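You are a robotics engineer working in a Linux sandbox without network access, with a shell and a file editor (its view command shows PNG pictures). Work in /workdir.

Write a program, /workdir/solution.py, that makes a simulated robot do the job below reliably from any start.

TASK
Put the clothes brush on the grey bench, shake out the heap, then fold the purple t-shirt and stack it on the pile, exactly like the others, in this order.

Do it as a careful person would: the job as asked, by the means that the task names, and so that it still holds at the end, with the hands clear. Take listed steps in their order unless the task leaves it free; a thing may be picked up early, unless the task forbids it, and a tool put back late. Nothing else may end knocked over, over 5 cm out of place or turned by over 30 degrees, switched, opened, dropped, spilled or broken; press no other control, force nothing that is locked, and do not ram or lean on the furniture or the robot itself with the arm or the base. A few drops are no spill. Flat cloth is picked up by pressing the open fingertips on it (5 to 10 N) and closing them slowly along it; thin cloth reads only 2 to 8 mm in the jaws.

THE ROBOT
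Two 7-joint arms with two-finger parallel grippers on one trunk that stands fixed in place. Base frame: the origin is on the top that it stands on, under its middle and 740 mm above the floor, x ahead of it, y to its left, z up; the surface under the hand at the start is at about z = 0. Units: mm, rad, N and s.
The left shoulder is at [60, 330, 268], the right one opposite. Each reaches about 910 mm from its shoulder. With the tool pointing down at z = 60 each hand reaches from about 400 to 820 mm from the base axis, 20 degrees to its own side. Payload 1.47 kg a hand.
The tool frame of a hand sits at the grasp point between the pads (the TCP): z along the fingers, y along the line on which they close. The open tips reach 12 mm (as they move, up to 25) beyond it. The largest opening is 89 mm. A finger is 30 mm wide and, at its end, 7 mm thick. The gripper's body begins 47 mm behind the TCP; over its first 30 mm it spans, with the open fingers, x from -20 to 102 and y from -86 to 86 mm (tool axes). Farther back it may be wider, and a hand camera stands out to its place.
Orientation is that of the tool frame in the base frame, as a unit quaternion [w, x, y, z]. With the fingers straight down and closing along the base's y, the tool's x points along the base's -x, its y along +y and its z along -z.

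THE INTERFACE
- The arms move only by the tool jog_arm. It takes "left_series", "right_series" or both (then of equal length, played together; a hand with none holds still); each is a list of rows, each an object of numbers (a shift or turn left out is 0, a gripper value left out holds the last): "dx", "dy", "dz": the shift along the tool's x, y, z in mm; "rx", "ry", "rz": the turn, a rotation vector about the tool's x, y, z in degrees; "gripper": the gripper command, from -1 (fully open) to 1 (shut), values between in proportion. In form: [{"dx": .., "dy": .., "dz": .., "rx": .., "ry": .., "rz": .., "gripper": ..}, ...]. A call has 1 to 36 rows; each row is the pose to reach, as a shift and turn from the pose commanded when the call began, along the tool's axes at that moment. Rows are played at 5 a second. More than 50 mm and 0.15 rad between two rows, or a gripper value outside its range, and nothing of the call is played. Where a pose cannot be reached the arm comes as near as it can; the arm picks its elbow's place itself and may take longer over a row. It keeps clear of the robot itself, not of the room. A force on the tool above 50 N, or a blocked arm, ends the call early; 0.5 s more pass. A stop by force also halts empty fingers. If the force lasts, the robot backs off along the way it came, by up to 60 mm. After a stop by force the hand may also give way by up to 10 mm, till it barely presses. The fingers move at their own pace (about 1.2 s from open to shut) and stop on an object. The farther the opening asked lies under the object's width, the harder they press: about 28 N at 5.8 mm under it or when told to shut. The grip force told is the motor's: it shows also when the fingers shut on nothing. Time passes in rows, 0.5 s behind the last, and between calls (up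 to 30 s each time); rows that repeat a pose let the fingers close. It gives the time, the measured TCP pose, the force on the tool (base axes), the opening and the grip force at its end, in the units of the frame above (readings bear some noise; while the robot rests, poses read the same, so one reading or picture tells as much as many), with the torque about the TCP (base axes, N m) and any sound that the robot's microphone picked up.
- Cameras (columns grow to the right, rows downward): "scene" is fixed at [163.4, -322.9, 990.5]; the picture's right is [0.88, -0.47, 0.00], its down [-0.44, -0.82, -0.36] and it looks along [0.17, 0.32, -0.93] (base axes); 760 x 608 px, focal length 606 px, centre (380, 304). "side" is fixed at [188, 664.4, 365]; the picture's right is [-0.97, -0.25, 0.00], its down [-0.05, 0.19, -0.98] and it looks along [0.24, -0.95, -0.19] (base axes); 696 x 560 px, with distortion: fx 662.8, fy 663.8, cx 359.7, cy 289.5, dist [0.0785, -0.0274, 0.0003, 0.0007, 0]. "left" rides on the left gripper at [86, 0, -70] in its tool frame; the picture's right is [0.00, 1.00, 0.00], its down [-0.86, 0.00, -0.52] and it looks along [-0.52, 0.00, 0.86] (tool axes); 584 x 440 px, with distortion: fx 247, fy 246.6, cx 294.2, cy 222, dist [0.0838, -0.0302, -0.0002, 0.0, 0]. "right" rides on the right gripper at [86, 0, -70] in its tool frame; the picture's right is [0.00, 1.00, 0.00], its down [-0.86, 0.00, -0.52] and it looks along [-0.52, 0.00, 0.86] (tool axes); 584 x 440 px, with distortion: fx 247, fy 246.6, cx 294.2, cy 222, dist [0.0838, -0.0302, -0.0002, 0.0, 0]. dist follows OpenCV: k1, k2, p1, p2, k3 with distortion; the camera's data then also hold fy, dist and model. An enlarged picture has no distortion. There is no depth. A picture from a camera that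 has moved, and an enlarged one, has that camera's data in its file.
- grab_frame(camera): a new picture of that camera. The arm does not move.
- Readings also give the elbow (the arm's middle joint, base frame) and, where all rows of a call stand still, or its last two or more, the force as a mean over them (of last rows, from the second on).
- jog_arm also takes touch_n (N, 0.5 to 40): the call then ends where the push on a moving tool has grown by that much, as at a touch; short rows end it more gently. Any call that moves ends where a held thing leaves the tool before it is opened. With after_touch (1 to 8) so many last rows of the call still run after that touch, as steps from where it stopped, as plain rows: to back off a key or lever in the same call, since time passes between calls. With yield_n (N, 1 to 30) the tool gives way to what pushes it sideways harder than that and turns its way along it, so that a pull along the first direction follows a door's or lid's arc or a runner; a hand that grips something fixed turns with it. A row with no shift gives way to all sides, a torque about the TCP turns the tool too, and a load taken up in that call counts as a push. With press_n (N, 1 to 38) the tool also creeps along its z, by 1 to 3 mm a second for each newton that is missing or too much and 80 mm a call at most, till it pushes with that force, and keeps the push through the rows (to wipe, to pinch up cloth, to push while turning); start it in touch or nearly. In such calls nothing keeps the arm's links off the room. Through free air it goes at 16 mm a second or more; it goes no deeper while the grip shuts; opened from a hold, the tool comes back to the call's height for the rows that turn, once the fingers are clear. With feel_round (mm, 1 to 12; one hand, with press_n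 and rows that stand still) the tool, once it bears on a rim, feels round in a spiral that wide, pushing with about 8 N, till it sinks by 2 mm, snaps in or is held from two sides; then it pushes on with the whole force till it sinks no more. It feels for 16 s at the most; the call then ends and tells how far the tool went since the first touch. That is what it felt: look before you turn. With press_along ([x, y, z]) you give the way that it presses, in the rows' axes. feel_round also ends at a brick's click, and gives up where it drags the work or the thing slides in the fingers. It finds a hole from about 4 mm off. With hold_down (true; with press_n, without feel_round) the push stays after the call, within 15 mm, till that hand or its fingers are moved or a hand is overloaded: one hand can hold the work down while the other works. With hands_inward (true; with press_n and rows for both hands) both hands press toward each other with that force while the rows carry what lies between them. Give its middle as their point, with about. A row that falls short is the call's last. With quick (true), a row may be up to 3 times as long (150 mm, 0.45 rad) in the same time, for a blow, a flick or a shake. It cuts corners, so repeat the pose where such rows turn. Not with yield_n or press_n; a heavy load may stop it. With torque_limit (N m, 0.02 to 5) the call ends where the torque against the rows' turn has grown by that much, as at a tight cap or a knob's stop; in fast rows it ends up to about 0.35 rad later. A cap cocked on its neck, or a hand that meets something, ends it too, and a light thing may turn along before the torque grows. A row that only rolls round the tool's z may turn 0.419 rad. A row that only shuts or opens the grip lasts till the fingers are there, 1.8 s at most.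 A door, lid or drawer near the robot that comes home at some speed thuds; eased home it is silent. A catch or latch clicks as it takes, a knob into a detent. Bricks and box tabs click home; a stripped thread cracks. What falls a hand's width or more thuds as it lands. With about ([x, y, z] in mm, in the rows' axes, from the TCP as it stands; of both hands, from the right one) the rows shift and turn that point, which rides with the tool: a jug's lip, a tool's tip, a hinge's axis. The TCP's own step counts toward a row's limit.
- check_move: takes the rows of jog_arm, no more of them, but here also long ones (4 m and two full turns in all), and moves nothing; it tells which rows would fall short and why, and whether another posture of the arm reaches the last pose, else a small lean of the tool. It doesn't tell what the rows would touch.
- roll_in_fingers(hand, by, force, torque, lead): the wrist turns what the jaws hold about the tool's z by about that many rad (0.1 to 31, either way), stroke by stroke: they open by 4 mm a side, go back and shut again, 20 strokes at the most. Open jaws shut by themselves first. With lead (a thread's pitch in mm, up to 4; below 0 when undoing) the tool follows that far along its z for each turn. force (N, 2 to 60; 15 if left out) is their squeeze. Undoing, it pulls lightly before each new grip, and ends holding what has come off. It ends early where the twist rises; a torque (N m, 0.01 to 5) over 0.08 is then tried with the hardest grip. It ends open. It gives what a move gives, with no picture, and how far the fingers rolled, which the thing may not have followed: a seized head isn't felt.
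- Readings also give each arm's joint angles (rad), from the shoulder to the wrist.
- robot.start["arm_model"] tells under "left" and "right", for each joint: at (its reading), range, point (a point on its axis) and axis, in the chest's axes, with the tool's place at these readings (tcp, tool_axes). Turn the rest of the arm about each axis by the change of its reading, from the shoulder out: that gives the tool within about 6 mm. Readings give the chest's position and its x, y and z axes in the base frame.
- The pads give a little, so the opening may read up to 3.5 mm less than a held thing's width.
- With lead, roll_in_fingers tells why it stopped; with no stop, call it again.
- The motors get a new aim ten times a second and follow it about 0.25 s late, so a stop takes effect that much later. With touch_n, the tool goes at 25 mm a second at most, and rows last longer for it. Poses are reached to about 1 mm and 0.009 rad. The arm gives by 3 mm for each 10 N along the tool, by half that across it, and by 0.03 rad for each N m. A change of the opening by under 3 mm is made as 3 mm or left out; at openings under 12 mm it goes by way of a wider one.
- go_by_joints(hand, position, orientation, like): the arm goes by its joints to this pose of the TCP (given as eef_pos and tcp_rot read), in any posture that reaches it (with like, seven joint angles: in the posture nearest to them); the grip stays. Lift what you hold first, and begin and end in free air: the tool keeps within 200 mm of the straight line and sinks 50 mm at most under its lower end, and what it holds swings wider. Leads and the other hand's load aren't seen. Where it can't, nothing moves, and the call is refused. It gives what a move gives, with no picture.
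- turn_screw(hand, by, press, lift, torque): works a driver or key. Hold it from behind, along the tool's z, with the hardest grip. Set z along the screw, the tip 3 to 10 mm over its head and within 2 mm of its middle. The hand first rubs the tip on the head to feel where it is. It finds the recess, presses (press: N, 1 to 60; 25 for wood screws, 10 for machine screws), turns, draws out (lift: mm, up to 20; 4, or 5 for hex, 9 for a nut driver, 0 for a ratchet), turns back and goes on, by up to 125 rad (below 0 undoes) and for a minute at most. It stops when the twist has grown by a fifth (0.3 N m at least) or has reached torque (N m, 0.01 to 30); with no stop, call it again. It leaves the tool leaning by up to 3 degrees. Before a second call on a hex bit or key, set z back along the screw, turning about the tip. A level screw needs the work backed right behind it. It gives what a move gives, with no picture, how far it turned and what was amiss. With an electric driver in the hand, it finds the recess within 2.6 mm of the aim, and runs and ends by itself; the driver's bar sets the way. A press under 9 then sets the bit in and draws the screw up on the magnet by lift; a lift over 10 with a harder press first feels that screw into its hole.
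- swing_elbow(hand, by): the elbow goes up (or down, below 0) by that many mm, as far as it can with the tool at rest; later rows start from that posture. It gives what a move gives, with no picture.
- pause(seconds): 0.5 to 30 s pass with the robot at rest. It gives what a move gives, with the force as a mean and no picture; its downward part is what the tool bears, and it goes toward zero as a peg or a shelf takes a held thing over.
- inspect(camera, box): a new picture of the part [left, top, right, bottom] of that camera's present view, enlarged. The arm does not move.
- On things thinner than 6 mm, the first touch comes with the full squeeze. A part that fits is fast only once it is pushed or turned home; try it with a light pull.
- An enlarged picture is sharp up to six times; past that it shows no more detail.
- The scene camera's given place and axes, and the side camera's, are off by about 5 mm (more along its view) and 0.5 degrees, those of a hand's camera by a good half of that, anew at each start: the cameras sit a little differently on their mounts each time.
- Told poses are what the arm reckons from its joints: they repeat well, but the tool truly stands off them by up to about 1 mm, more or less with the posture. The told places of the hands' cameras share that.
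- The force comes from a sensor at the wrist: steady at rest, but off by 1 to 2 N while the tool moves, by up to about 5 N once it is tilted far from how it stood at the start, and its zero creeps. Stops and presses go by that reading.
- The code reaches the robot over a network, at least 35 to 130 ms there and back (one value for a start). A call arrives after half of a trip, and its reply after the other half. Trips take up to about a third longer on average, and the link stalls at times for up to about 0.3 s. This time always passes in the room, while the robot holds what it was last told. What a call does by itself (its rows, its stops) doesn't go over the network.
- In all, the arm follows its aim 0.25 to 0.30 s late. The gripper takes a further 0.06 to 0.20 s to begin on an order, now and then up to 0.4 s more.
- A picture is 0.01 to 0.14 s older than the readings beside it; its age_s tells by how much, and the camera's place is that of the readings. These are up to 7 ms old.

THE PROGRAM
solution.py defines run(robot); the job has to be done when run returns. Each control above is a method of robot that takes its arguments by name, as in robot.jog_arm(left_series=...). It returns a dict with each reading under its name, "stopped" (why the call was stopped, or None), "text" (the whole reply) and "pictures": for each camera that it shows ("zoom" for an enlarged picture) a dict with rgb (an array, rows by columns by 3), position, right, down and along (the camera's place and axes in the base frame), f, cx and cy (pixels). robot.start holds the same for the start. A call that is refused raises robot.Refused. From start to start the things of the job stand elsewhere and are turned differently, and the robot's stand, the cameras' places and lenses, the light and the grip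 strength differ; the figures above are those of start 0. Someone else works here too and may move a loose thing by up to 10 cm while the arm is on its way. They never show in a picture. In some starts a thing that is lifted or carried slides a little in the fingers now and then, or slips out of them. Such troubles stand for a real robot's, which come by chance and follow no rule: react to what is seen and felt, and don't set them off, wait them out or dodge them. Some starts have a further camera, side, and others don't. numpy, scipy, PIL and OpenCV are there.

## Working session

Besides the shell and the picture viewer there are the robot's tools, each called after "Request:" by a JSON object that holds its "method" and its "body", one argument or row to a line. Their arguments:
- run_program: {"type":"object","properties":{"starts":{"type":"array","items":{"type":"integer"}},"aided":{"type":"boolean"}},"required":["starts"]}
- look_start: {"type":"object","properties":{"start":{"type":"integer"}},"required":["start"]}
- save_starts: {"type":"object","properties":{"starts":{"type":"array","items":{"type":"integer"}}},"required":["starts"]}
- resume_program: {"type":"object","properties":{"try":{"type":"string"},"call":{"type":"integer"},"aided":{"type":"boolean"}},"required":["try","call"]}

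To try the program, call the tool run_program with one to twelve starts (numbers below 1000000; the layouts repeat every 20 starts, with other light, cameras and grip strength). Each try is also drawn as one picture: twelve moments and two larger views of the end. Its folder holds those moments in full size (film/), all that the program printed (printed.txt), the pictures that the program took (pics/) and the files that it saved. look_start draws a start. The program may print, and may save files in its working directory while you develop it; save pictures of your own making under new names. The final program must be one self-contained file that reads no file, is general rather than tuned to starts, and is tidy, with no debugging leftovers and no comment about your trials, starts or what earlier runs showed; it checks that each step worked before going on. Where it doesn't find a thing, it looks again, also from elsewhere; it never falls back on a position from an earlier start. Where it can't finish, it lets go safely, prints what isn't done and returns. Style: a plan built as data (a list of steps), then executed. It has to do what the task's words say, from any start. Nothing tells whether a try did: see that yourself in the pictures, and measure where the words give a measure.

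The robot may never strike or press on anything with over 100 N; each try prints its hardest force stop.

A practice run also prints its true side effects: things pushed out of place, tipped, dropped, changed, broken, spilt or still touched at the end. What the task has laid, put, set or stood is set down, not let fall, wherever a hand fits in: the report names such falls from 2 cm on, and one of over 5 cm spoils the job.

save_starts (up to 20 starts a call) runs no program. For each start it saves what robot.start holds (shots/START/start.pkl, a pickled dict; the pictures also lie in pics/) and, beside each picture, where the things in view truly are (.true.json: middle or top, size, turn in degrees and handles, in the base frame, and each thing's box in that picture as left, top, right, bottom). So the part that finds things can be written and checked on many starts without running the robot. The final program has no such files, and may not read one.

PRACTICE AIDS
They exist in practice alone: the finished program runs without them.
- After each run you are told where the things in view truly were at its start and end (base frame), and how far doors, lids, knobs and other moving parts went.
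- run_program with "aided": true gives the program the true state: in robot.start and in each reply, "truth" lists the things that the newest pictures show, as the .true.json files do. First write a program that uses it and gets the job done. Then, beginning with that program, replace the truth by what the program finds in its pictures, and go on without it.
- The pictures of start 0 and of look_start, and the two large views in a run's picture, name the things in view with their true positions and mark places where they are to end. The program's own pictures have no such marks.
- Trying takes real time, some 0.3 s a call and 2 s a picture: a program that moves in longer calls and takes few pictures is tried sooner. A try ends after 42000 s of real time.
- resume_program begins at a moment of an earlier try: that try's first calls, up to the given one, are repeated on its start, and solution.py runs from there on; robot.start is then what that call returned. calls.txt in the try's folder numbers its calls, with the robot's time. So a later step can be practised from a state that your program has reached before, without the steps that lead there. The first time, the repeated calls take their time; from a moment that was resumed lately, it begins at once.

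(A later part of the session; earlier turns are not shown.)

```bash
cd /workdir; wc dev/p*.py dev/dbg.py; cat dev/p4.py | head -520
```

```text
  410  2487 20887 dev/p1.py
  183  1092  8981 dev/p2.py
  274  1764 15057 dev/p3.py
  779  5359 45885 dev/p4.py
   13   109  1079 dev/pinches.py
  111   849  7145 dev/dbg.py
 1770 11660 99034 total


# ---------------------------------------------------------------- the job

BRUSH_SIZE, BRUSH_HEIGHT = (114.0, 42.0), 30.0
TRAY_SIZE, TRAY_HEIGHT = (310.0, 230.0), 50.0
PILE_SEEN, PILE_HEIGHT = (340.0, 276.0), 44.0       # the pile's top, short of the collar's points
PACKET = (362.0, 284.0)                             # the folded shirt
PINCH_OPENING, TWO_LAYERS = 60.0, 3.35              # the jaws before a pinch, and on front and back of the shirt
PLEAT = 20.0                    # a fold comes to lie so far beyond the fingertips that laid it
HANG_X = 235.0                  # the shirt hangs clear of the arms' feet here
COLLAR_Y = 260.0                # the right hand still reaches the collar here
HEM_BITE = 38.0                 # so much of the hem goes between the fingers
HEM_SHORT = 85.0                # the hem is folded to so far short of the collar's points
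OVERHANG = 127.0                # the folded shirt is carried so far from the collar's points
HOVER = 154.0                   # fingertips at this height pass over the shirt on the pile
PRINT_TO_SHOULDERS, SHOULDER_SLOPE = 207.0, 20.0
SKIM = ((-126, 62, 43), (-55, 76, 35), (-12, 94, 29))       # from the shoulders, from the middle line, over the pile


class Job:
    def __init__(self, robot):
        self.robot = robot
        self.arms = Arms(robot)
        self.room = self.pile = self.lane = self.hem_y = None
        self.brush_place = self.tray_place = self.tray_home = None
        self.hold = self.fit = self.corner = self.seen = self.strip = self.packet = None
        self.stacked = False
        self.face_up = False        # known from an earlier sight of the print, which a flap may hide

    # ------------------------------------------------------------ looking

    def picture(self, hand):
        """A picture by a hand's camera, with points along the links that may stand in its way."""
        reply = self.robot.grab_frame(camera=hand)
        links = []
        for arm in HANDS:
            position, turn = self.arms.tcp(arm)
            joints = [SHOULDER[arm] * [1, 1, 0], SHOULDER[arm], self.arms.now[arm + "_elbow"], position - turn.apply([0, 0, 247])]
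            for start, end in itertools.pairwise(joints + [position] * (arm != hand)):
                links += list(np.linspace(start, end, 8))
        return {**reply["pictures"][hand], "links": links}

    def look(self, places, z=340.0, heading=None):
        """Pictures from above a place for each hand named."""
        paths = {}
        for hand, place in places.items():
            facing = outward(hand, place) if heading is None else heading
            offset = place - 84 * direction(facing) - SHOULDER[hand][:2]
            place = SHOULDER[hand][:2] + np.clip(length(offset) + 34, 340, 700) * direction(bearing(offset))
            paths[hand] = [{"z": max(self.arms.pose(hand)[2], min(z, 200))},
                           {"place": place, "z": z, "heading": facing, "lean": 22, **UPRIGHT, "opening": WIDE_OPEN}]
        self.arms.move(paths)
        return [self.picture(hand) for hand in places]

    def rest(self, *hands):
        """Move hands up and aside, out of the other one's way."""
        places = {"left": np.array([270.0, 590.0]), "right": np.array([300.0, max(-560.0, self.room.right + 160)])}
        self.arms.move({hand: [{"z": max(self.arms.pose(hand)[2], 160)},
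                               {"place": places[hand], "z": 310, "heading": outward(hand, places[hand]), **UPRIGHT, "opening": WIDE_OPEN}]
                        for hand in hands})

    def work_with(self, hand):
        self.rest(*(other for other in HANDS if other != hand))
        return hand

    def find(self, what, hand, near, size, height, tolerance=28):
        """Find a thing by its colour and size, from above a place and else from around it. It may stand on the pile."""
        for shift in ((0, 0), (20, 20), (-70, 70), (70, -70), (0, 150)):
            pictures = self.look({hand: near + shift})
            for floor in (0.0,) if what == "pile" else (PILE_HEIGHT, 0.0):
                view = View(pictures, floor + height - 2, self.room)
                box = find_box(view, what, size, tolerance)
                if box and (what == "pile" or self.floor(box.middle) == floor):
                    return box
            near = patch_middle(view, what, near) if size[1] > 100 else near
        raise Trouble(f"the {what} is not in sight")

    def floor(self, place):
        return PILE_HEIGHT * (self.pile.distance(place) < 0)

    def see_shirt(self, z=5.0, heaped=False):
        """Look over the whole lane with both hands; again from elsewhere if a part was hidden."""
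        middle, pictures = np.array([self.room.back - 220, self.hem_y + 335]), []
        for shift, apart in (([0, 0], 190), ([-130, 0], 260), ([-60, -260], 190)):
            pictures += self.look({hand: middle + shift + [0, SIDE[hand] * apart] for hand in HANDS}, heading=0)
            if heaped and len(pictures) < 4:
                continue
            view = View(pictures, z, self.room, carve=heaped)
            if area(opened(view.mask("shirt"), 20)) > 15000 and Shirt(view).hidden < 60:
                break
        return Shirt(view)

    def find_pile(self, near):
        top = self.find("pile", self.work_with("right"), near, PILE_SEEN, PILE_HEIGHT)
        self.pile = Box(top.middle, PACKET, top.angle)

    def survey(self):
        for hand in sorted(HANDS, key=lambda hand: -SIDE[hand] * self.arms.pose(hand)[1]):
            pose = np.array([415, 20 + 350 * SIDE[hand], 375, 0, 24, 0, 0.0])
            self.arms.unwind(hand, pose[:3], orientation(hand, pose))
        pictures = [self.picture(hand) for hand in HANDS]
        self.room = self.arms.room = find_room(View(pictures, 0.0, None))
        view = View(pictures, 0.0, self.room)
        ends = {"pile": self.room.right + 350, "tray": self.room.left - 200}
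        rough = {what: patch_middle(view, what, np.array([self.room.back - 350, y])) for what, y in ends.items()}
        self.find_pile(rough["pile"])
        self.brush_place, self.tray_place = self.pile.at(0, 70), rough["tray"]
        self.lane = (self.pile.corners()[:, 1].max() + 10, self.room.left - 5)
        self.hem_y = max(self.lane[0] + 45, min(-130, self.room.left - 650))

    # ------------------------------------------------------------ the brush and the tray

    def grasp(self, hand, place, heading, z, opening, width):
        """Take a rigid thing from above."""
        self.arms.move({hand: [{"place": place, "z": max(z + 130, 220), "heading": heading, **UPRIGHT, "opening": opening},
                               {"z": z + 45, "speed": STEADY}]}, speed=STEADY)
        if self.arms.move({hand: [{"z": z}]}, speed=5, touch_n=6):
            z = self.arms.pose(hand)[2] + 6
        self.arms.move({hand: [{"z": z}, {"opening": 0}, {}, {}]}, speed=SLOW)
        if not width[0] < self.arms.gap(hand) < width[1]:
            self.arms.move({hand: [{"opening": opening}, {}, {"z": z + 120}]}, speed=STEADY)
            raise Trouble("the fingers did not close on the thing")
        self.arms.holding.add(hand)

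    def set_down(self, hand, z, opening):
        """Lower what the hand holds till it stands, at about z, and let go."""
        self.arms.move({hand: [{"z": min(z + 18, self.arms.pose(hand)[2])}, {}]}, speed=SLOW)
        self.arms.move({hand: [{"z": max(z - 20, 3)}]}, speed=3, touch_n=4.5)
        self.arms.move({hand: [{"opening": opening}, {}, {}, {"z": z + 110}]}, speed=SLOW)

    def find_brush(self):
        brush = self.find("brush", "right", self.brush_place, BRUSH_SIZE, BRUSH_HEIGHT, tolerance=24)
        self.brush_place = brush.middle
        return brush

    def free_place(self):
        """A clear place for the brush, right of the pile, and its heading there."""
        view = View(self.look({"right": np.array([self.room.back - 230, max(self.pile.middle[1] - 230, self.room.right + 140)])}), 0.0, self.room)
        bare = opened(view.mask("bench"), 6)
        clearance = depth_map(closed(bare, 10) & (MAP[..., 0] < self.room.back) & (self.pile.distance(MAP) > 20))
        options = []
        for x, y, axis in itertools.product(np.arange(250, self.room.back - 90, 15),
                                            np.arange(self.room.right + 60, self.pile.middle[1] - 120, 15), (0, 45, 90, 135)):
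            place = np.array([x, y])
            room = value_at(clearance, place + np.outer([-45, 0, 45], direction(axis))).min()
            options.append((min(room, 75) - self.pile.distance(place) / 10, room, place, heading_along("right", place, axis)))
        for _, room, place, heading in sorted(options, key=lambda option: -option[0]):
            if room > 40 and self.room.strain("right", place, heading) == 0:
                return place, heading
        raise Trouble("the bench has no free place for the brush")

    def put_brush_on_bench(self):
        place, heading = self.free_place()
        brush = self.find_brush()
        self.grasp("right", brush.middle, heading_along("right", brush.middle, brush.angle), self.floor(brush.middle) + 6, 80, (26, 50))
        try:
            self.arms.move({"right": [{"z": PILE_HEIGHT + 24}, {"place": place, "heading": heading}]}, speed=SLOW)
        finally:
            self.brush_place = self.arms.pose("right")[:2]
        self.set_down("right", 6, 66)
        brush = self.find_brush()
        if brush.middle[1] > self.pile.middle[1] or self.pile.distance(brush.corners()).min() < 20:
            raise Trouble("the brush does not lie clear of the pile")

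    def parking_side(self):
        return 1 if self.room.left > 660 else -1

    def find_tray(self):
        hand = self.work_with("left" if self.tray_place[1] > -100 else "right")
        tray = self.find("tray", hand, self.tray_place, TRAY_SIZE, TRAY_HEIGHT)
        return Box(tray.middle, TRAY_SIZE, wrap(tray.angle, 45 * self.parking_side(), 180))

    def tray_grip(self, tray, goal):
        """The strain, the hand, the wall and the turn for carrying the tray by the middle of a long wall."""
        options = []
        for hand, side, half_turn in itertools.product(HANDS, (1, -1), (0, 180)):
            wall = side * (TRAY_SIZE[1] / 2 - 4)
            strain = sum(self.room.strain(hand, box.at(0, wall), box.angle + half_turn, z=60) for box in (tray, goal))
            options.append((strain - SIDE[hand] * side + half_turn / 90, hand, wall, half_turn))
        return min(options)

    def carry_tray(self, tray, goal):
        """The way leads round the foot of the arm that carries, and high over the shirt."""
        _, hand, wall, half_turn = self.tray_grip(tray, goal)
        foot, path, high = SHOULDER[self.work_with(hand)][:2], [], 140 if self.stacked else 230
        ends = [(outward(hand, box.middle), length(box.middle - foot), box.angle, high if box.middle[0] > 280 else 120) for box in (tray, goal)]
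        for around, radius, angle, z in np.linspace(*ends, 7):
            middle = np.clip(foot + radius * direction(around), [-200, self.room.right + 210], [self.room.back - 210, 1000])
            path.append({"place": Box(middle, TRAY_SIZE, angle).at(0, wall), "z": z, "heading": angle + half_turn})
        path[0]["place"], path[-1]["place"] = tray.at(0, wall), goal.at(0, wall)
        self.grasp(hand, path[0]["place"], path[0]["heading"], self.floor(tray.middle) + 16, 45, (0.8, 8))
        try:
            self.arms.move({hand: [{"z": self.arms.pose(hand)[2] + 34, "speed": SLOW}, *path]}, speed=40)
        finally:
            pose = self.arms.pose(hand)
            self.tray_place = pose[:2] - turned([0, wall], pose[3] - half_turn)
        self.set_down(hand, self.floor(goal.middle) + 16, 45)

    def bring_tray(self, tray, goal, relay):
        """Move the tray till it stands at the goal; by way of a relay place if no hand reaches both."""
        for _ in range(4):
            if length(tray.middle - goal.middle) < 20 and abs(tray.angle - goal.angle) < 10:
                return
            stops = [stop for stop in (goal, relay) if self.tray_grip(tray, stop)[0] < math.inf]
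            if not stops:
                break
            self.carry_tray(tray, stops[0])
            tray = self.find_tray()
        raise Trouble("the tray does not get to its place")

    def park_tray(self):
        """The shirt needs the tray's place too, so the tray waits beside the foot of an arm."""
        tray, side = self.find_tray(), self.parking_side()
        self.tray_home = self.tray_home or tray
        wall = np.array([[TRAY_SIZE[1] / 2, 590 * side + along] for along in np.linspace(-155, 155, 12)])
        x = next((x for x in np.arange(30.0, -10.0, -5.0) if self.pile.distance(wall + [x, 0]).min() > 45), -10.0)
        self.bring_tray(tray, Box(np.array([x, 590.0 * side]), TRAY_SIZE, 90.0 * side), Box(self.pile.at(0, 10), TRAY_SIZE, self.pile.angle))

    def return_tray(self):
        relay = Box(np.array([self.room.back - 330, max(self.lane[0] + 170, 0)]), TRAY_SIZE, 0.0)
        self.bring_tray(self.find_tray(), self.tray_home, relay)

    # ------------------------------------------------------------ handling cloth

    def easiest(self, hand, place, axis, freedom=90):
        """The strain and heading of the best pinch at a place, with the jaws closing about across an axis."""
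        options = []
        for off in sorted(range(-freedom, freedom + 1, 15), key=abs):
            heading = heading_along(hand, place, axis + off)
            options.append((self.room.strain(hand, place, heading) + abs(off) / 3, heading))
        return min(options)

    def in_reach(self, hand, place, inward):
        """The strain and the spot of a pinch at a place, or as little farther into the cloth as the hand needs."""
        for deeper in (0, 20, 40):
            strain, heading = self.easiest(hand, place + deeper * direction(inward), inward)
            if strain < math.inf:
                break
        return strain + 2 * deeper, (place + deeper * direction(inward), heading)

    def descend(self, heights):
        """Lower the hands onto the cloth; near the pile's edge so slowly that a finger may meet it."""
        wary = any(abs(self.pile.distance(self.arms.pose(hand)[:2])) < 75 and z < PILE_HEIGHT for hand, z in heights.items())
        self.arms.move({hand: [{"z": max(z, (PILE_HEIGHT + 14) * wary)}] for hand, z in heights.items()}, speed=STEADY)
        if wary and self.arms.move({hand: [{"z": z}] for hand, z in heights.items()}, speed=5, touch_n=12):
            raise Trouble("a finger met the pile")

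    def pinch(self, spots, top=5.0, opening=PINCH_OPENING):
        """Press the open fingertips on the cloth and close them along it. spots: hand -> (place, heading)."""
        if any(self.room.strain(hand, *spot) == math.inf for hand, spot in spots.items()):
< truncated lines 260-281 >
... cloth")
        self.arms.holding |= set(hands)

    def scoop_path(self, hand, place, inward, opening, step, steepest):
        """The inner finger rests on the cloth at a place, while the outer one slides up to it, lower by a step."""
        gaps = np.array([*np.arange(opening, 15.0, -6.0), 8.0])
        beyond = np.interp(gaps, *FINGER_REACH) - TIP
        heading = wrap(inward - 90, 0, 180)
        for limit, tilt in itertools.product((steepest, steepest / 2), sorted(range(-30, 31, 2), key=abs)):
            slant = np.minimum(np.arcsin(step / (np.maximum(gaps, 18) + FINGER)), math.radians(limit))
            back = gaps / 2 * np.cos(slant) + beyond * np.sin(slant)
            z = (gaps / 2 + FINGER) * np.sin(slant) + beyond * np.cos(slant) + abs(tilt) / 4 + 3 * (gaps < 15)
            poses = np.column_stack([place - np.outer(back, direction(inward)), z, np.tile([heading, 0, tilt], (len(gaps), 1)),
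                                     np.sign(wrap(inward - heading)) * np.degrees(slant), gaps * (gaps > 15)])
            if np.min(self.room.margins(hand, poses)) >= 0:
                return [{name: pose[index] for name, index in Arms.POSE.items()} for pose in poses]
        raise Trouble("the place to scoop is out of reach")

    def scoop(self, spots, *how):
        """Take all the layers of the folded shirt; a plain pinch would get only the top ones."""
        paths = {hand: self.scoop_path(hand, place, *how) for hand, place in spots.items()}
        self.arms.move({hand: [{**path[0], "z": 135}] for hand, path in paths.items()})
        self.descend({hand: path[0]["z"] + 6 for hand, path in paths.items()})
        self.arms.move({hand: [{}] * 6 for hand in paths}, speed=STEADY, press_n=6)
        raised = {hand: min(self.arms.pose(hand)[2] - path[0]["z"], 3) for hand, path in paths.items()}
        for ease in (0, 3, 6):
            rest = {hand: [{**point, "z": point["z"] + raised[hand] + ease} for point in path[1:] if point["opening"] <= self.arms.gap(hand)]
                    for hand, path in paths.items()}
            if not self.arms.move({hand: [*path, {}, {}] for hand, path in rest.items()}, speed=STEADY, touch_n=22):
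                break
        self.check_caught(spots)

    def hover(self, hand, place, axis, opening):
        self.arms.move({hand: [{"place": place, "z": HOVER, "heading": heading_along(hand, place, axis), **UPRIGHT, "opening": opening}]})

    def stroke(self, hand, z, way):
        """Press lightly on the cloth under the hand, from z down, and draw its top layer along."""
        end = self.arms.pose(hand)[:2] + way
        self.arms.move({hand: [{"z": z}]}, speed=STEADY)
        self.arms.move({hand: [*[{}] * 4, {"place": end}, {}]}, speed=8, press_n=3)
        self.arms.move({hand: [{"z": HOVER}]}, speed=STEADY)

    def lay(self, start, end, slope_from, low, width=None):
        """Let what hangs from the bar come down at 45 degrees between two places, and let go of it."""
        run = length(end - start)
        slope = min(run, slope_from - low)
        width = width or self.arms.bar()[5]
        self.arms.carry([{"place": start, "z": slope_from},
                         {"place": start + (end - start) * slope / run, "z": slope_from - slope},
                         {"place": end, "z": low, "width": width, "speed": SLOW}, {},
                         {"opening": 36}, {}, {"z": low + 90}])

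    def note_hold(self, middle, width, trail, slack=0.0):
        trail = np.array([trail, 0.0])
        self.face_up = False
        self.hold = Hold(middle - slack * trail + np.outer([1, -1], [0, width / 2]), trail, slack)

    # ------------------------------------------------------------ shaking out

    def pinch_edge(self, toward=None):
        """Take the shirt by the most pointed bit of its edge, if possible in a direction. Returns whether it is a corner."""
        shirt = self.see_shirt(z=10, heaped=True)
        options = []
        for off in range(-180, 180, 15):
            tip, inward, bulk = shirt.tip(direction((toward or 0) + off))
            strain, heading = self.easiest("left", tip + 28 * direction(inward), inward)
            astray = 0 if toward is None else 3 * max(abs(off) - 15, 0)
            options.append((bulk / 100 + strain / 2 + astray + 40 * (abs(self.pile.distance(tip)) < 70), off, tip, inward, heading, bulk))
        _, _, tip, inward, heading, bulk = min(options)
        self.rest("right")
        try:
            self.pinch({"left": (tip + 28 * direction(inward), heading)}, top=self.floor(tip) + 10)
        except Trouble:
            self.arms.move({"left": [{"z": 150, "opening": PINCH_OPENING}]})
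            self.pinch({"left": (tip + 70 * direction(inward), heading)}, top=self.floor(tip) + 15)
            return False
        return bulk < 3600 and area(shirt.mask) > 110000

    def shake_and_trail(self, high, low, swerve):
        """Shake the shirt in the left hand, and lower it along the bench, so that its lowest end lies apart."""
        start = np.array([min(270.0, self.room.back - 410), max(self.lane[0] + 110, -150.0)])
        end = np.array([370.0, min(start[1] + high - low, self.room.left - 150)])
        half_way = np.array([start[0] + swerve * (start[1] > -50), (start[1] + end[1]) / 2])
        up, down = {"z": high}, {"z": high - 110}
        self.arms.move({"left": [{"place": start + [20, 60], "z": 500, "heading": outward("left", start)}, {"place": start, **up},
                                 down, down, up, up, down, down, up, up, up, {"z": high - 40, "speed": 55},
                                 {"place": half_way, "z": (high + low) / 2 - 30, "speed": 55},
                                 {"place": end, "z": low, "heading": outward("left", end), "speed": 55}]})
        return start, end

    def pinch_tail(self, start, end):
        """Take the end of the trailed shirt with the right hand, if it hung at full length."""
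        view = View(self.look({"right": np.minimum(start + 0.3 * (end - start), [400, 130])}, z=280, heading=0), 6.0, self.room)
        if area(opened(view.mask("shirt"), 20)) < 15000:
            return False
        tip, inward, _ = Shirt(view).tip(direction(bearing(start - end)))
        place = tip + 26 * direction(inward)
        strain, heading = self.easiest("right", place, inward)
        if length(place - end) < 0.6 * length(start - end) or strain == math.inf:
            return False
        self.pinch({"right": (place, heading)}, top=8)
        return True

    def take_off_pile(self):
        """A shirt that came to lie badly on the pile goes back onto the bench."""
        view = View(self.look({self.work_with("right"): self.pile.middle}, z=370), PILE_HEIGHT + 12, self.room)
        if area(view.mask("shirt") & (self.pile.distance(MAP) < 0)) > 15000:
            place = Shirt(view).inside(self.pile.at(90, 90), 35)
            self.pinch({"right": (place, self.easiest("right", place, self.pile.angle)[1])}, top=self.floor(place) + 15)
            lane = np.array([370, min(self.hem_y + 360, 300)])
            self.arms.move({"right": [{"z": 340}, {"place": lane, "z": 300, "heading": 45},
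                                      {"z": 50}, {"opening": 60}, {}, {"z": 220}]}, speed=70)
        self.stacked = False

    def shake_out(self):
        """The lowest point of a hanging shirt is a corner, so end with a corner in each hand."""
        if self.stacked:
            self.take_off_pile()
        corner, self.corner = self.corner, None
        if corner:
            self.pinch({self.work_with("left"): corner})
        by_corner = bool(corner) or self.pinch_edge()
        for _ in range(4):
            start, end = self.shake_and_trail(*((840, 300, 0) if by_corner else (740, 160, 140)))
            if by_corner and self.pinch_tail(start, end):
                self.stretch(540)
                return self.lay_away(470)
            self.arms.move({"left": [{"place": end + [110, 20], "z": 40}, {"opening": 60}, {}, {"z": 200}]}, speed=70)
            self.pinch_edge(bearing(start - end))
            by_corner = True
        raise Trouble("the shirt does not hang loose")

    def stretch(self, width, shakes=2):
        """Lift the shirt, draw the hands apart till it pulls, and shake it."""
        self.arms.carry([{"z": 100}, {"place": [HANG_X + 40, self.hem_y + 320], "z": 580, "angle": 90, "width": width}, {}], speed=80)
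        if not self.arms.carry([{"width": 820}], speed=5, touch_n=3):
            raise Trouble("the shirt does not come taut")
        width = self.arms.bar()[5] - 6
        up, down = {"z": 580}, {"z": 490}
        self.arms.carry([{"width": width - 10}, *[down, down, up, up] * shakes, {"width": width}], speed=FAST)

    def lay_away(self, depth):
        """Lay the stretched shirt down so that the hands end at the wall."""
        y, width = sum(self.lane) / 2, self.arms.bar()[5]
        start, end = np.array([HANG_X, y]), np.array([self.room.back - 68, y])
        slope_from = np.clip(depth - 15, end[0] - start[0], 520)
        self.lay(start, end, slope_from, 14, min(width, self.lane[1] - self.lane[0] - 50))
        self.note_hold(end, width, -1, slope_from - (end[0] - start[0]))

    def lay_toward(self):
        """Lay the stretched shirt down so that the hands end near the robot; what hung on the far side ends on top."""
        y, width = self.hem_y + 320, self.arms.bar()[5]
        start, end = np.array([self.room.back - 75, y]), np.array([np.clip(self.room.back - 455, 180, 265), y])
        self.arms.carry([{"place": [min(start[0], 420), y], "z": 565}, {"place": start + [27, 0], "z": 555}, {}])
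        self.lay(start, end, length(end - start) - 10, 14)
        self.note_hold(end - [PLEAT, 0], width, 1)

    # ------------------------------------------------------------ spreading

    def see_fit(self):
        self.fit = Fit.best(self.see_shirt(), self.hold)
        self.face_up |= self.fit.face_up()

    def best_pair(self):
        """Of the landmarks in sight, the two that bring the shirt nearest to lying spread with its hem to the right."""
        ranks = {("shoulder", True): 0, ("sleeve", False): 2, ("shoulder", False): 2.5, ("sleeve", True): 3}
        spots, options = self.fit.spots(), []
        pinches = {key: self.in_reach("right" if key[0] == "hem" else "left", *spots[key][:2]) for key in spots}
        upper = [key for key in spots if key[0] != "hem" and pinches[key][0] < math.inf]
        for left, right in itertools.product(upper, spots.keys() & {("hem", 1), ("hem", -1)}):
            span = spots[left][0] - spots[right][0]
            crossed = span[1] < -40 or (span[0] > 0 and span @ direction(outward("left", spots[left][0]) + 90) < 50)
            if length(span) > 230 and not crossed and pinches[right][0] < math.inf:
                ends = np.array([np.multiply(LANDMARKS[name][0], [1, side]) for name, side in (left, right)])
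                cost = ranks[left[0], left[1] == right[1]] + 2.5 * (length(ends - self.fit.held).max() < 110)
                cost += sum(spots[key][2] + pinches[key][0] / 80 for key in (left, right))
                options.append((cost, ends, {"left": pinches[left][1], "right": pinches[right][1]}))
        if options:
            return min(options, key=lambda option: option[0])[1:]
        if upper:
            key = min(upper, key=lambda key: 1.5 * (key[0] != "sleeve") + spots[key][2] + pinches[key][0] / 80)
            self.corner = pinches[key][1]
        raise Trouble("no corners of the shirt can be made out that would bring its hem to the right")

    def spread(self):
        """Take better and better pairs of corners, till the shirt lies flat along the bench."""
        for _ in range(5):
            self.see_fit()
            if self.fit.fold_ends() is not None:
                return
            ends, spots = self.best_pair()
            self.pinch_through(spots)
            self.stretch(length(ends[1] - ends[0]) - 90)
            if ends[0, 1] * ends[1, 1] > 0:
                self.lay_toward()
            else:
                self.lay_away(np.abs((PATTERN - ends[0]) @ direction(bearing(ends[1] - ends[0]) + 90)).max())
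        raise Trouble("the shirt does not come to lie flat")

    # ------------------------------------------------------------ folding

    def pinch_line(self, ends):
        """Pinch a line along the bench: its shoulder end with the left hand, its hem end with the right."""
        axis = bearing(ends[1] - ends[0])
        self.pinch_through({hand: (end, self.easiest(hand, end, axis, 45)[1]) for hand, end in zip(HANDS, ends)})

    def fold_first_side(self):
        """Lifted by its far fold line and laid toward the robot, the shirt turns over, with that side folded onto it."""
        for _ in range(4):
            ends, turns_over = self.fit.fold_ends(), self.hold.trail[0] > 0
            if ends is None:
                raise Trouble("the shirt does not lie spread")
            face_up = self.face_up != turns_over
            self.pinch_line(ends)
            self.stretch(self.arms.bar()[5] - 10, shakes=0)
            self.lay_toward()
            self.face_up = face_up
            self.see_fit()
            if turns_over and not self.face_up and self.second_fold() is not None:
                return
        raise Trouble("the first side does not fold")

    def second_fold(self):
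        """Where to pinch the sleeve and the hem, and where to bring them; None unless the first fold is straight and in its place."""
        ends = self.fit.fold_ends()
        if ends is None:
            return None
        line, bend = self.fit.shirt.near_fold(ends[1, 1], ends[0, 1])
        halves = ends[:, 0] - FOLD_ENDS[:, 1] - np.polyval(line, ends[:, 1])
        if bend > 20 or (np.abs(halves - PACKET[1] / 2 - 2) > [23, 40]).any():
            return None
        spots = {hand: self.side_grip(hand, anchor) for hand, anchor in zip(HANDS, FOLD_ENDS)}
        if not all(spots.values()):
            return None
        grips, across = np.array([place for place, _ in spots.values()]), direction(-math.degrees(math.atan(line[0])))
        beyond = (grips[:, 0] - np.polyval(line, grips[:, 1])) * across[0] - np.clip(2 * halves[0], PACKET[1] - 5, PACKET[1] + 6)
        return spots, beyond, across

    def side_grip(self, hand, anchor):
        """The place and heading of the best grip on the free side that lies well on the cloth; or None."""
        side, options = [1, self.fit.free_side()], [(math.inf, None)]
        part = self.fit.locate(anchor * side, spread=170, share=0)
        for place, cost in zip(part.place(SIDE_GRIPS[hand][:, :2] * side), SIDE_GRIPS[hand][:, 2]):
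            if (depth := value_at(self.fit.shirt.depth, place)) > 18:
                strain, heading = self.easiest(hand, place, 90)
                options.append((strain + cost + 2 * max(27 - depth, 0), (place, heading)))
        return min(options, key=lambda option: option[0])[1]
```

```bash
cd /workdir; sed -n 256,285p dev/p4.py; echo ......; sed -n 520,779p dev/p4.py
```

```text
        self.arms.move({hand: [{}, {"opening": 0}, {}] for hand in spots}, speed=STEADY, press_n=6)
        self.check_caught(spots)

    def pinch_through(self, spots):
        """Pinch front and back together; a hand that got only one of them tries again, nearer to the other hand."""
        self.pinch(spots)
        middle, again = np.mean([place for place, _ in spots.values()], axis=0), {}
        for hand, (place, heading) in spots.items():
            nearer = place + 18 * direction(bearing(middle - place))
            if self.arms.gap(hand) < TWO_LAYERS and self.room.strain(hand, nearer, heading) < math.inf:
                again[hand] = nearer, heading
        if again:
            self.arms.move(dict.fromkeys(again, [{"z": 9, "opening": PINCH_OPENING}]), speed=STEADY)
            self.pinch(again)

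    def check_caught(self, hands):
        if not all(1.2 < self.arms.gap(hand) < 24 for hand in hands):
            raise Trouble("the fingers did not shut on the cloth")
        self.arms.holding |= set(hands)

    def scoop_path(self, hand, place, inward, opening, step, steepest):
        """The inner finger rests on the cloth at a place, while the outer one slides up to it, lower by a step."""
        gaps = np.array([*np.arange(opening, 15.0, -6.0), 8.0])
        beyond = np.interp(gaps, *FINGER_REACH) - TIP
        heading = wrap(inward - 90, 0, 180)
        for limit, tilt in itertools.product((steepest, steepest / 2), sorted(range(-30, 31, 2), key=abs)):
            slant = np.minimum(np.arcsin(step / (np.maximum(gaps, 18) + FINGER)), math.radians(limit))
            back = gaps / 2 * np.cos(slant) + beyond * np.sin(slant)
            z = (gaps / 2 + FINGER) * np.sin(slant) + beyond * np.cos(slant) + abs(tilt) / 4 + 3 * (gaps < 15)
            poses = np.column_stack([place - np.outer(back, direction(inward)), z, np.tile([heading, 0, tilt], (len(gaps), 1)),
......

    def fold_second_side(self):
        """The sleeve flops back over the fingers that carry it, so they brush it inward as they leave."""
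        spots, beyond, across = self.second_fold()
        self.pinch_through(spots)
        paths = {}
        for (hand, (grip, _)), radius, brush in zip(spots.items(), beyond, (120, 20)):
            way, start = 2 * radius - PLEAT - 8, self.arms.pose(hand)[:2]
            start += ((grip - start) @ across) * across
            paths[hand] = [{"place": start - share * way * across, "z": 16 + rise * (0.6 * radius - 5)}
                           for share, rise in ((0.03, 0.2), (0.25, 0.8), (0.55, 1.0), (0.85, 0.6), (1.0, 0.05))]
            paths[hand] += [{}, {"opening": 40}, {"z": 26}, {"place": np.maximum(start - (way + brush) * across, [225, -1000])}, {"z": 130}]
        self.arms.move(paths, speed=35)

    def tidy_strip(self):
        """Where the cuff has flopped out over the second fold, it is stroked back."""
        for strokes_left in (3, 2, 1, 0):
            self.seen = self.see_shirt(z=8)
            place, excess = self.seen.bulge(PACKET[1] + 2)
            if not strokes_left or not 12 < excess < 90:
                break
            self.hover(self.work_with("left"), place - [38, 0], 0, 50)
            self.stroke("left", 11, [-excess - 28, 0])
        self.strip = self.seen.folded(90)
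        self.check_shape(self.strip, (675, PACKET[1]), (40, 24), 18)

    def check_shape(self, box, size, tolerance, stray):
        if (np.abs(np.subtract(box.size, size)) > tolerance).any():
            raise Trouble(f"the folded shirt measures {box.size[0]:.0f} by {box.size[1]:.0f} mm")
        if np.abs(box.local(self.seen.edge)[:, 1]).max() > box.size[1] / 2 + stray:
            raise Trouble("a part of the shirt sticks out")

    def within_sides(self, box, along, inset):
        """For each hand how far across the folded shirt it grips; the left one takes the far side."""
        edge = box.local(self.seen.edge)
        beside = edge[np.abs(edge[:, 0] - along) < 55, 1]
        return {hand: np.median(beside[SIDE[hand] * beside < 0]) + SIDE[hand] * inset for hand in HANDS}

    def take_hem(self):
        self.find_pile(self.pile.middle)
        strip, edge = self.strip, self.strip.local(self.seen.edge)
        hem = edge[edge[:, 0] < 40 - strip.size[0] / 2]
        for hand, across in self.within_sides(strip, 85 - strip.size[0] / 2, 30).items():
            place = strip.at(hem[np.argsort(np.abs(hem[:, 1] - across))[:3], 0].min() + HEM_BITE, across)
            self.scoop({hand: place}, strip.angle, HEM_BITE + 20, 7, 9)
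            if self.arms.gap(hand) < 3:
                self.arms.move({hand: [{"z": 16, "opening": 34}, {}]}, speed=SLOW)
                self.scoop({hand: place}, strip.angle, HEM_BITE + 32, 7, 9)
            self.arms.move({hand: [{"z": 22, "tilt": 0, "slant": -12}]}, speed=SLOW)

    def see_collar(self, angle):
        """The middle of the strip at its collar's points, seen by the hands that hold up its hem; or None."""
        shirt = Shirt(View([self.picture("left")], 6.0, self.room, fingers_open=False))
        hands = self.arms.bar()[:2]
        edge, normals = turned(shirt.edge - hands, -angle), turned(shirt.normals, -angle)
        front = edge[(normals[:, 0] > 0.5) & (edge[:, 0] > 60) & (np.abs(edge[:, 1]) < 160)]
        if len(front) < 15:
            return None
        tip = np.sort(front[:, 0])[-2]
        sides = [edge[(side * normals[:, 1] > 0.85) & (side * edge[:, 1] > 80) & (np.abs(edge[:, 0] - tip + 85) < 35), 1] for side in (1, -1)]
        if min(map(len, sides)) < 3 or abs(np.median(sides[0]) - np.median(sides[1]) - self.strip.size[1]) > 40:
            return None
        return hands + turned([tip, np.mean([np.median(side) for side in sides])], angle)

    def fold_hem_over(self):
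        """The strip is drawn along till both hands will reach its collar; then its hem goes over in a low arc."""
        strip, z = self.strip, 145.0
        start, collar = self.arms.bar()[:2], strip.at(strip.size[0] / 2)
        pull = max(collar[1] - COLLAR_Y, 50)
        turn = np.array([max(start[0], 325 + 0.1 * pull + 0.7 * (150 - self.room.leeway("right"))), start[1] + 50 - pull])
        rise = (3 * start + turn) / 4
        extra = PILE_HEIGHT * (self.pile.distance(rise) < 40)
        angle = bearing(collar - turn)
        collar, along = collar - pull * direction(angle), direction(angle)
        self.arms.carry([{"z": 45 + extra, "speed": SLOW}, {"place": rise, "z": 90 + extra, "slant": -22},
                         {"place": turn, "z": z, "angle": angle - 90}])
        for before in (245, 205):
            self.arms.carry([{"place": collar - before * along, "slant": 0}, {}])
            if (seen := self.see_collar(angle)) is not None:
                break
        else:
            raise Trouble("the collar is not in sight")
        end = seen - (HEM_SHORT + HEM_BITE - 3) * along
        self.arms.carry([{"place": end - 80 * along, "z": z - 35}, {"place": end - 30 * along, "z": 62, "speed": SLOW},
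                         {"place": end, "z": 28, "speed": SLOW}, {}, {"opening": 30}, {},
                         {"place": end + 30 * along, "z": 46, "speed": SLOW}, {"z": 130}])
        self.packet = Box(seen - PACKET[0] / 2 * along, PACKET, angle)

    def check_packet(self):
        self.see_packet("left", self.packet.at(70))
        self.packet = self.seen.folded(self.packet.angle)
        self.check_shape(self.packet, (PACKET[0] + 10, PACKET[1]), (25, 24), 15)

    def see_packet(self, hand, above):
        heights = 12 + PILE_HEIGHT * np.clip(1.2 - self.pile.distance(MAP) / 80, 0, 1)
        self.seen = Shirt(View(self.look({self.work_with(hand): above}, z=370), heights, self.room))

    def take_packet(self):
        """Each hand takes a pleat of a side that includes the edge of the hem."""
        self.find_pile(self.pile.middle)
        packet = self.packet
        along = packet.size[0] / 2 - OVERHANG
        spots = {hand: packet.at(along, across) for hand, across in self.within_sides(packet, along - 20, 18).items()}
        self.scoop(spots, packet.angle + 180, 86, 9, 22)

    def touch_down(self, width, z):
        """Where along the pile the laying starts: at its near end, as far as the right shoulder allows."""
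        for along in np.arange(-200, -130, 2.0):
            tips = np.array([self.pile.at(along, side * width / 2) for side in (1, -1)])
            margin = self.room.lean("left", [*tips[0], z, self.pile.angle + 90, 0, 0, 40])[1][0]
            if length(tips - SHOULDER["right"][:2]).min() > 118 and tips[:, 0].min() > 110 and margin >= 0:
                break
        return along

    def stack(self):
        """Hung by its open end and laid down away from the robot, the packet turns face up."""
        packet, pile = self.packet, self.pile
        bar, back = self.arms.bar(), -direction(packet.angle)
        hang = packet.size[0] - OVERHANG
        lifted = bar[:2] + 0.8 * hang * back + [0.9 * (150 - self.room.leeway("right")), 0]
        top, low, turn = PILE_HEIGHT + hang + 10, PILE_HEIGHT + 28, pile.angle + 180 - packet.angle
        start, end = self.touch_down(bar[5], top - 10), hang - PACKET[0] / 2 - 10
        turning_place = np.array([min(300, self.room.back - 380), lifted[1]])
        self.stacked = True
        self.arms.carry([{"z": 30, "slant": -12, "speed": SLOW}, {"place": bar[:2] + 50 * back, "z": 100, "slant": 0, "speed": SLOW},
                         {"place": lifted, "z": hang + 40},
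                         {"place": (lifted + turning_place) / 2, "z": top + 30, "angle": bar[4] + turn / 2, "slant": 28},
                         {"place": turning_place, "z": PILE_HEIGHT + 335, "angle": bar[4] + turn, "slant": 40},
                         {"place": np.maximum(pile.at(start), [260, -1000])}, {"place": pile.at(start), "speed": SLOW}, {}, {}])
        self.arms.carry([{"z": top + 10, "speed": SLOW}, {"place": pile.at(start + 6), "z": top - 10, "speed": SLOW},
                         {"place": pile.at(start + 95), "z": top - 90, "slant": 25, "speed": 35},
                         {"place": pile.at(end - 35), "z": low + 27, "slant": 5, "speed": 35},
                         {"place": pile.at(end), "z": low, "speed": SLOW}, {},
                         {"place": pile.at(end + 20), "z": low + 8, "slant": -10, "opening": 56}, {},
                         {"place": pile.at(end + 75), "z": low + 6, "speed": SLOW}, {"z": low + 100, "slant": 0}])

    def see_shoulders(self):
        """In the pile's axes: the point between the shoulders if they lay flat, as the print tells, and how far each one reaches."""
        self.see_packet("right", self.pile.middle)
        along, across = self.pile.local(self.seen.edge).T
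        printed = self.pile.local(self.seen.print)[:, 0]
        in_place = np.abs(printed + 50) < 75
        if area(in_place) < 1500:
            raise Trouble("the shirt does not lie face up on the pile")
        flat = np.array([np.median(printed[in_place]) + PRINT_TO_SHOULDERS, np.percentile(across[along > -20], [3, 97]).mean()])
        return flat, {side: np.mean([along[np.abs(across - flat[1] - side * out) < 10].max(initial=0) for out in (45, 65, 85, 105)])
                      for side in (1, -1)}

    def skim(self, flat, side):
        """Pass the fingertips just over a shoulder. That unrolls it, and leaves flat cloth alone."""
        first, *rest = ({"place": self.pile.at(*flat + [along, side * out]), "z": PILE_HEIGHT + height} for along, out, height in SKIM)
        self.hover("right", first["place"], self.pile.angle + SHOULDER_SLOPE * side, 56)
        self.arms.move({"right": [first, {}, *({**point, "speed": 14} for point in rest), {"z": HOVER}]}, speed=STEADY)

    def unroll(self):
        """The collar end rolls back as the shirt is laid."""
        for _ in range(4):
            flat, reach = self.see_shoulders()
            side = min(reach, key=reach.get)
            if reach[side] > flat[0] - 27:
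                return
            self.skim(flat, side)

    def smooth(self):
        """Draw the shoulders in turn, till they are even and the shirt is as long as those on the pile."""
        for tolerance in (7, 7, 9, 9, 12, 15, 20):
            flat, reach = self.see_shoulders()
            near = np.percentile(self.pile.local(self.seen.edge)[:, 0], 3)
            goal = np.clip(max(reach.values()), 176 + np.clip(near + 180, -20, 14) / 2, 190)
            side = min(reach, key=reach.get)
            if reach[side] > goal - tolerance:
                return
            self.hover("right", self.pile.at(reach[side] - 30, flat[1] + 92 * side), self.pile.angle + SHOULDER_SLOPE * side, 40)
            self.stroke("right", PILE_HEIGHT + 15, min(goal - reach[side] + 10, 55) * direction(self.pile.angle + 14 * side))
        raise Trouble("the shoulders do not come to lie even")

    def check_pile(self):
        shirt = self.seen.folded(self.pile.angle)
        self.check_shape(shirt, PACKET, (28, 25), 15)
        if np.abs(self.pile.local(shirt.corners()) - self.pile.local(self.pile.corners())).max() > 29:
            raise Trouble("the shirt does not lie square on the pile")
        if area(self.seen.print) < 450:
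            raise Trouble("the shirt does not lie face up")

    # ------------------------------------------------------------ ending

    def let_go(self):
        """Put down whatever is held, open the hands above it, and part them one at a time."""
        hands = [hand for hand in HANDS if self.arms.opening[hand] < 25]
        self.arms.holding.clear()
        if any(self.arms.gap(hand) > 0.8 for hand in hands):
            stages = [([{"z": min(130, *(self.arms.pose(hand)[2] for hand in hands))}], {"speed": STEADY}),
                      ([{"z": 20}], {"speed": 5, "touch_n": 4}), ([{"opening": 60}, {}, {"z": 220}], {"speed": STEADY})]
            for path, options in stages:
                with contextlib.suppress(Trouble, self.robot.Refused):
                    self.arms.move(dict.fromkeys(hands, path), **options)
        for hand in ("left", "right", "left"):
            with contextlib.suppress(Trouble, self.robot.Refused):
                self.rest(hand)

    def clear_hands(self):
        self.rest(*HANDS)


@dataclass
class Step:
    name: str
    action: callable
    tries: int = 6
    back_to: tuple = ()         # where to go on after its failures, in turn; by default the step is repeated


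SHAKE, SPREAD, STRIP = "shake out the heap", "spread the shirt", "tidy the folded sides"
PACK, UNROLL, TRAY = "check the folded shirt", "unroll the collar", "put the tray back"
PLAN = [
    Step("look over the bench", Job.survey, tries=3),
    Step("put the brush on the bench", Job.put_brush_on_bench),
    Step("make room", Job.park_tray, tries=4),
    Step(SHAKE, Job.shake_out),
    Step(SPREAD, Job.spread, tries=10, back_to=(SHAKE,)),
    Step("fold the first side", Job.fold_first_side, back_to=(SPREAD, SPREAD, SHAKE)),
    Step("fold the second side", Job.fold_second_side, back_to=(SPREAD, SHAKE)),
    Step(STRIP, Job.tidy_strip, back_to=(SHAKE,)),
    Step("take the hem", Job.take_hem, back_to=(STRIP, STRIP, SHAKE)),
    Step("fold the hem over", Job.fold_hem_over, back_to=(SHAKE,)),
    Step(PACK, Job.check_packet, back_to=(SHAKE,)),
    Step("take the folded shirt", Job.take_packet, back_to=(PACK, PACK, SHAKE)),
    Step("stack it on the pile", Job.stack, back_to=(SHAKE,)),
    Step(UNROLL, Job.unroll, back_to=(UNROLL, SHAKE)),
    Step("smooth the shoulders", Job.smooth, back_to=(UNROLL, SHAKE)),
    Step("check the pile", Job.check_pile, back_to=(SHAKE,)),
    Step(TRAY, Job.return_tray, tries=3),
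    Step("clear the hands", Job.clear_hands, tries=2),
]
PATIENCE = 1400.0               # seconds, after which the shirt is not shaken out anew


def run(robot):
    job = Job(robot)
    names = [step.name for step in PLAN]
    failures = dict.fromkeys(names, 0)
    index = 0
    while index < len(PLAN):
        step = PLAN[index]
        try:
            step.action(job)
            print(f"done: {step.name}")
            index += 1
        except (Trouble, robot.Refused, ValueError) as trouble:
            print(f"could not {step.name}: {trouble}")
            if job.room:
                job.let_go()
            again = step.back_to[failures[step.name] % len(step.back_to)] if step.back_to else step.name
            failures[step.name] += 1
            if failures[step.name] < step.tries and (again != SHAKE or job.arms.now["clock"] < PATIENCE):
                index = names.index(again)
            else:
                closing = max(names.index(TRAY), index + 1) if job.tray_home else len(PLAN)
                print("not done: " + ", ".join(names[index:closing]))
                index = closing
```

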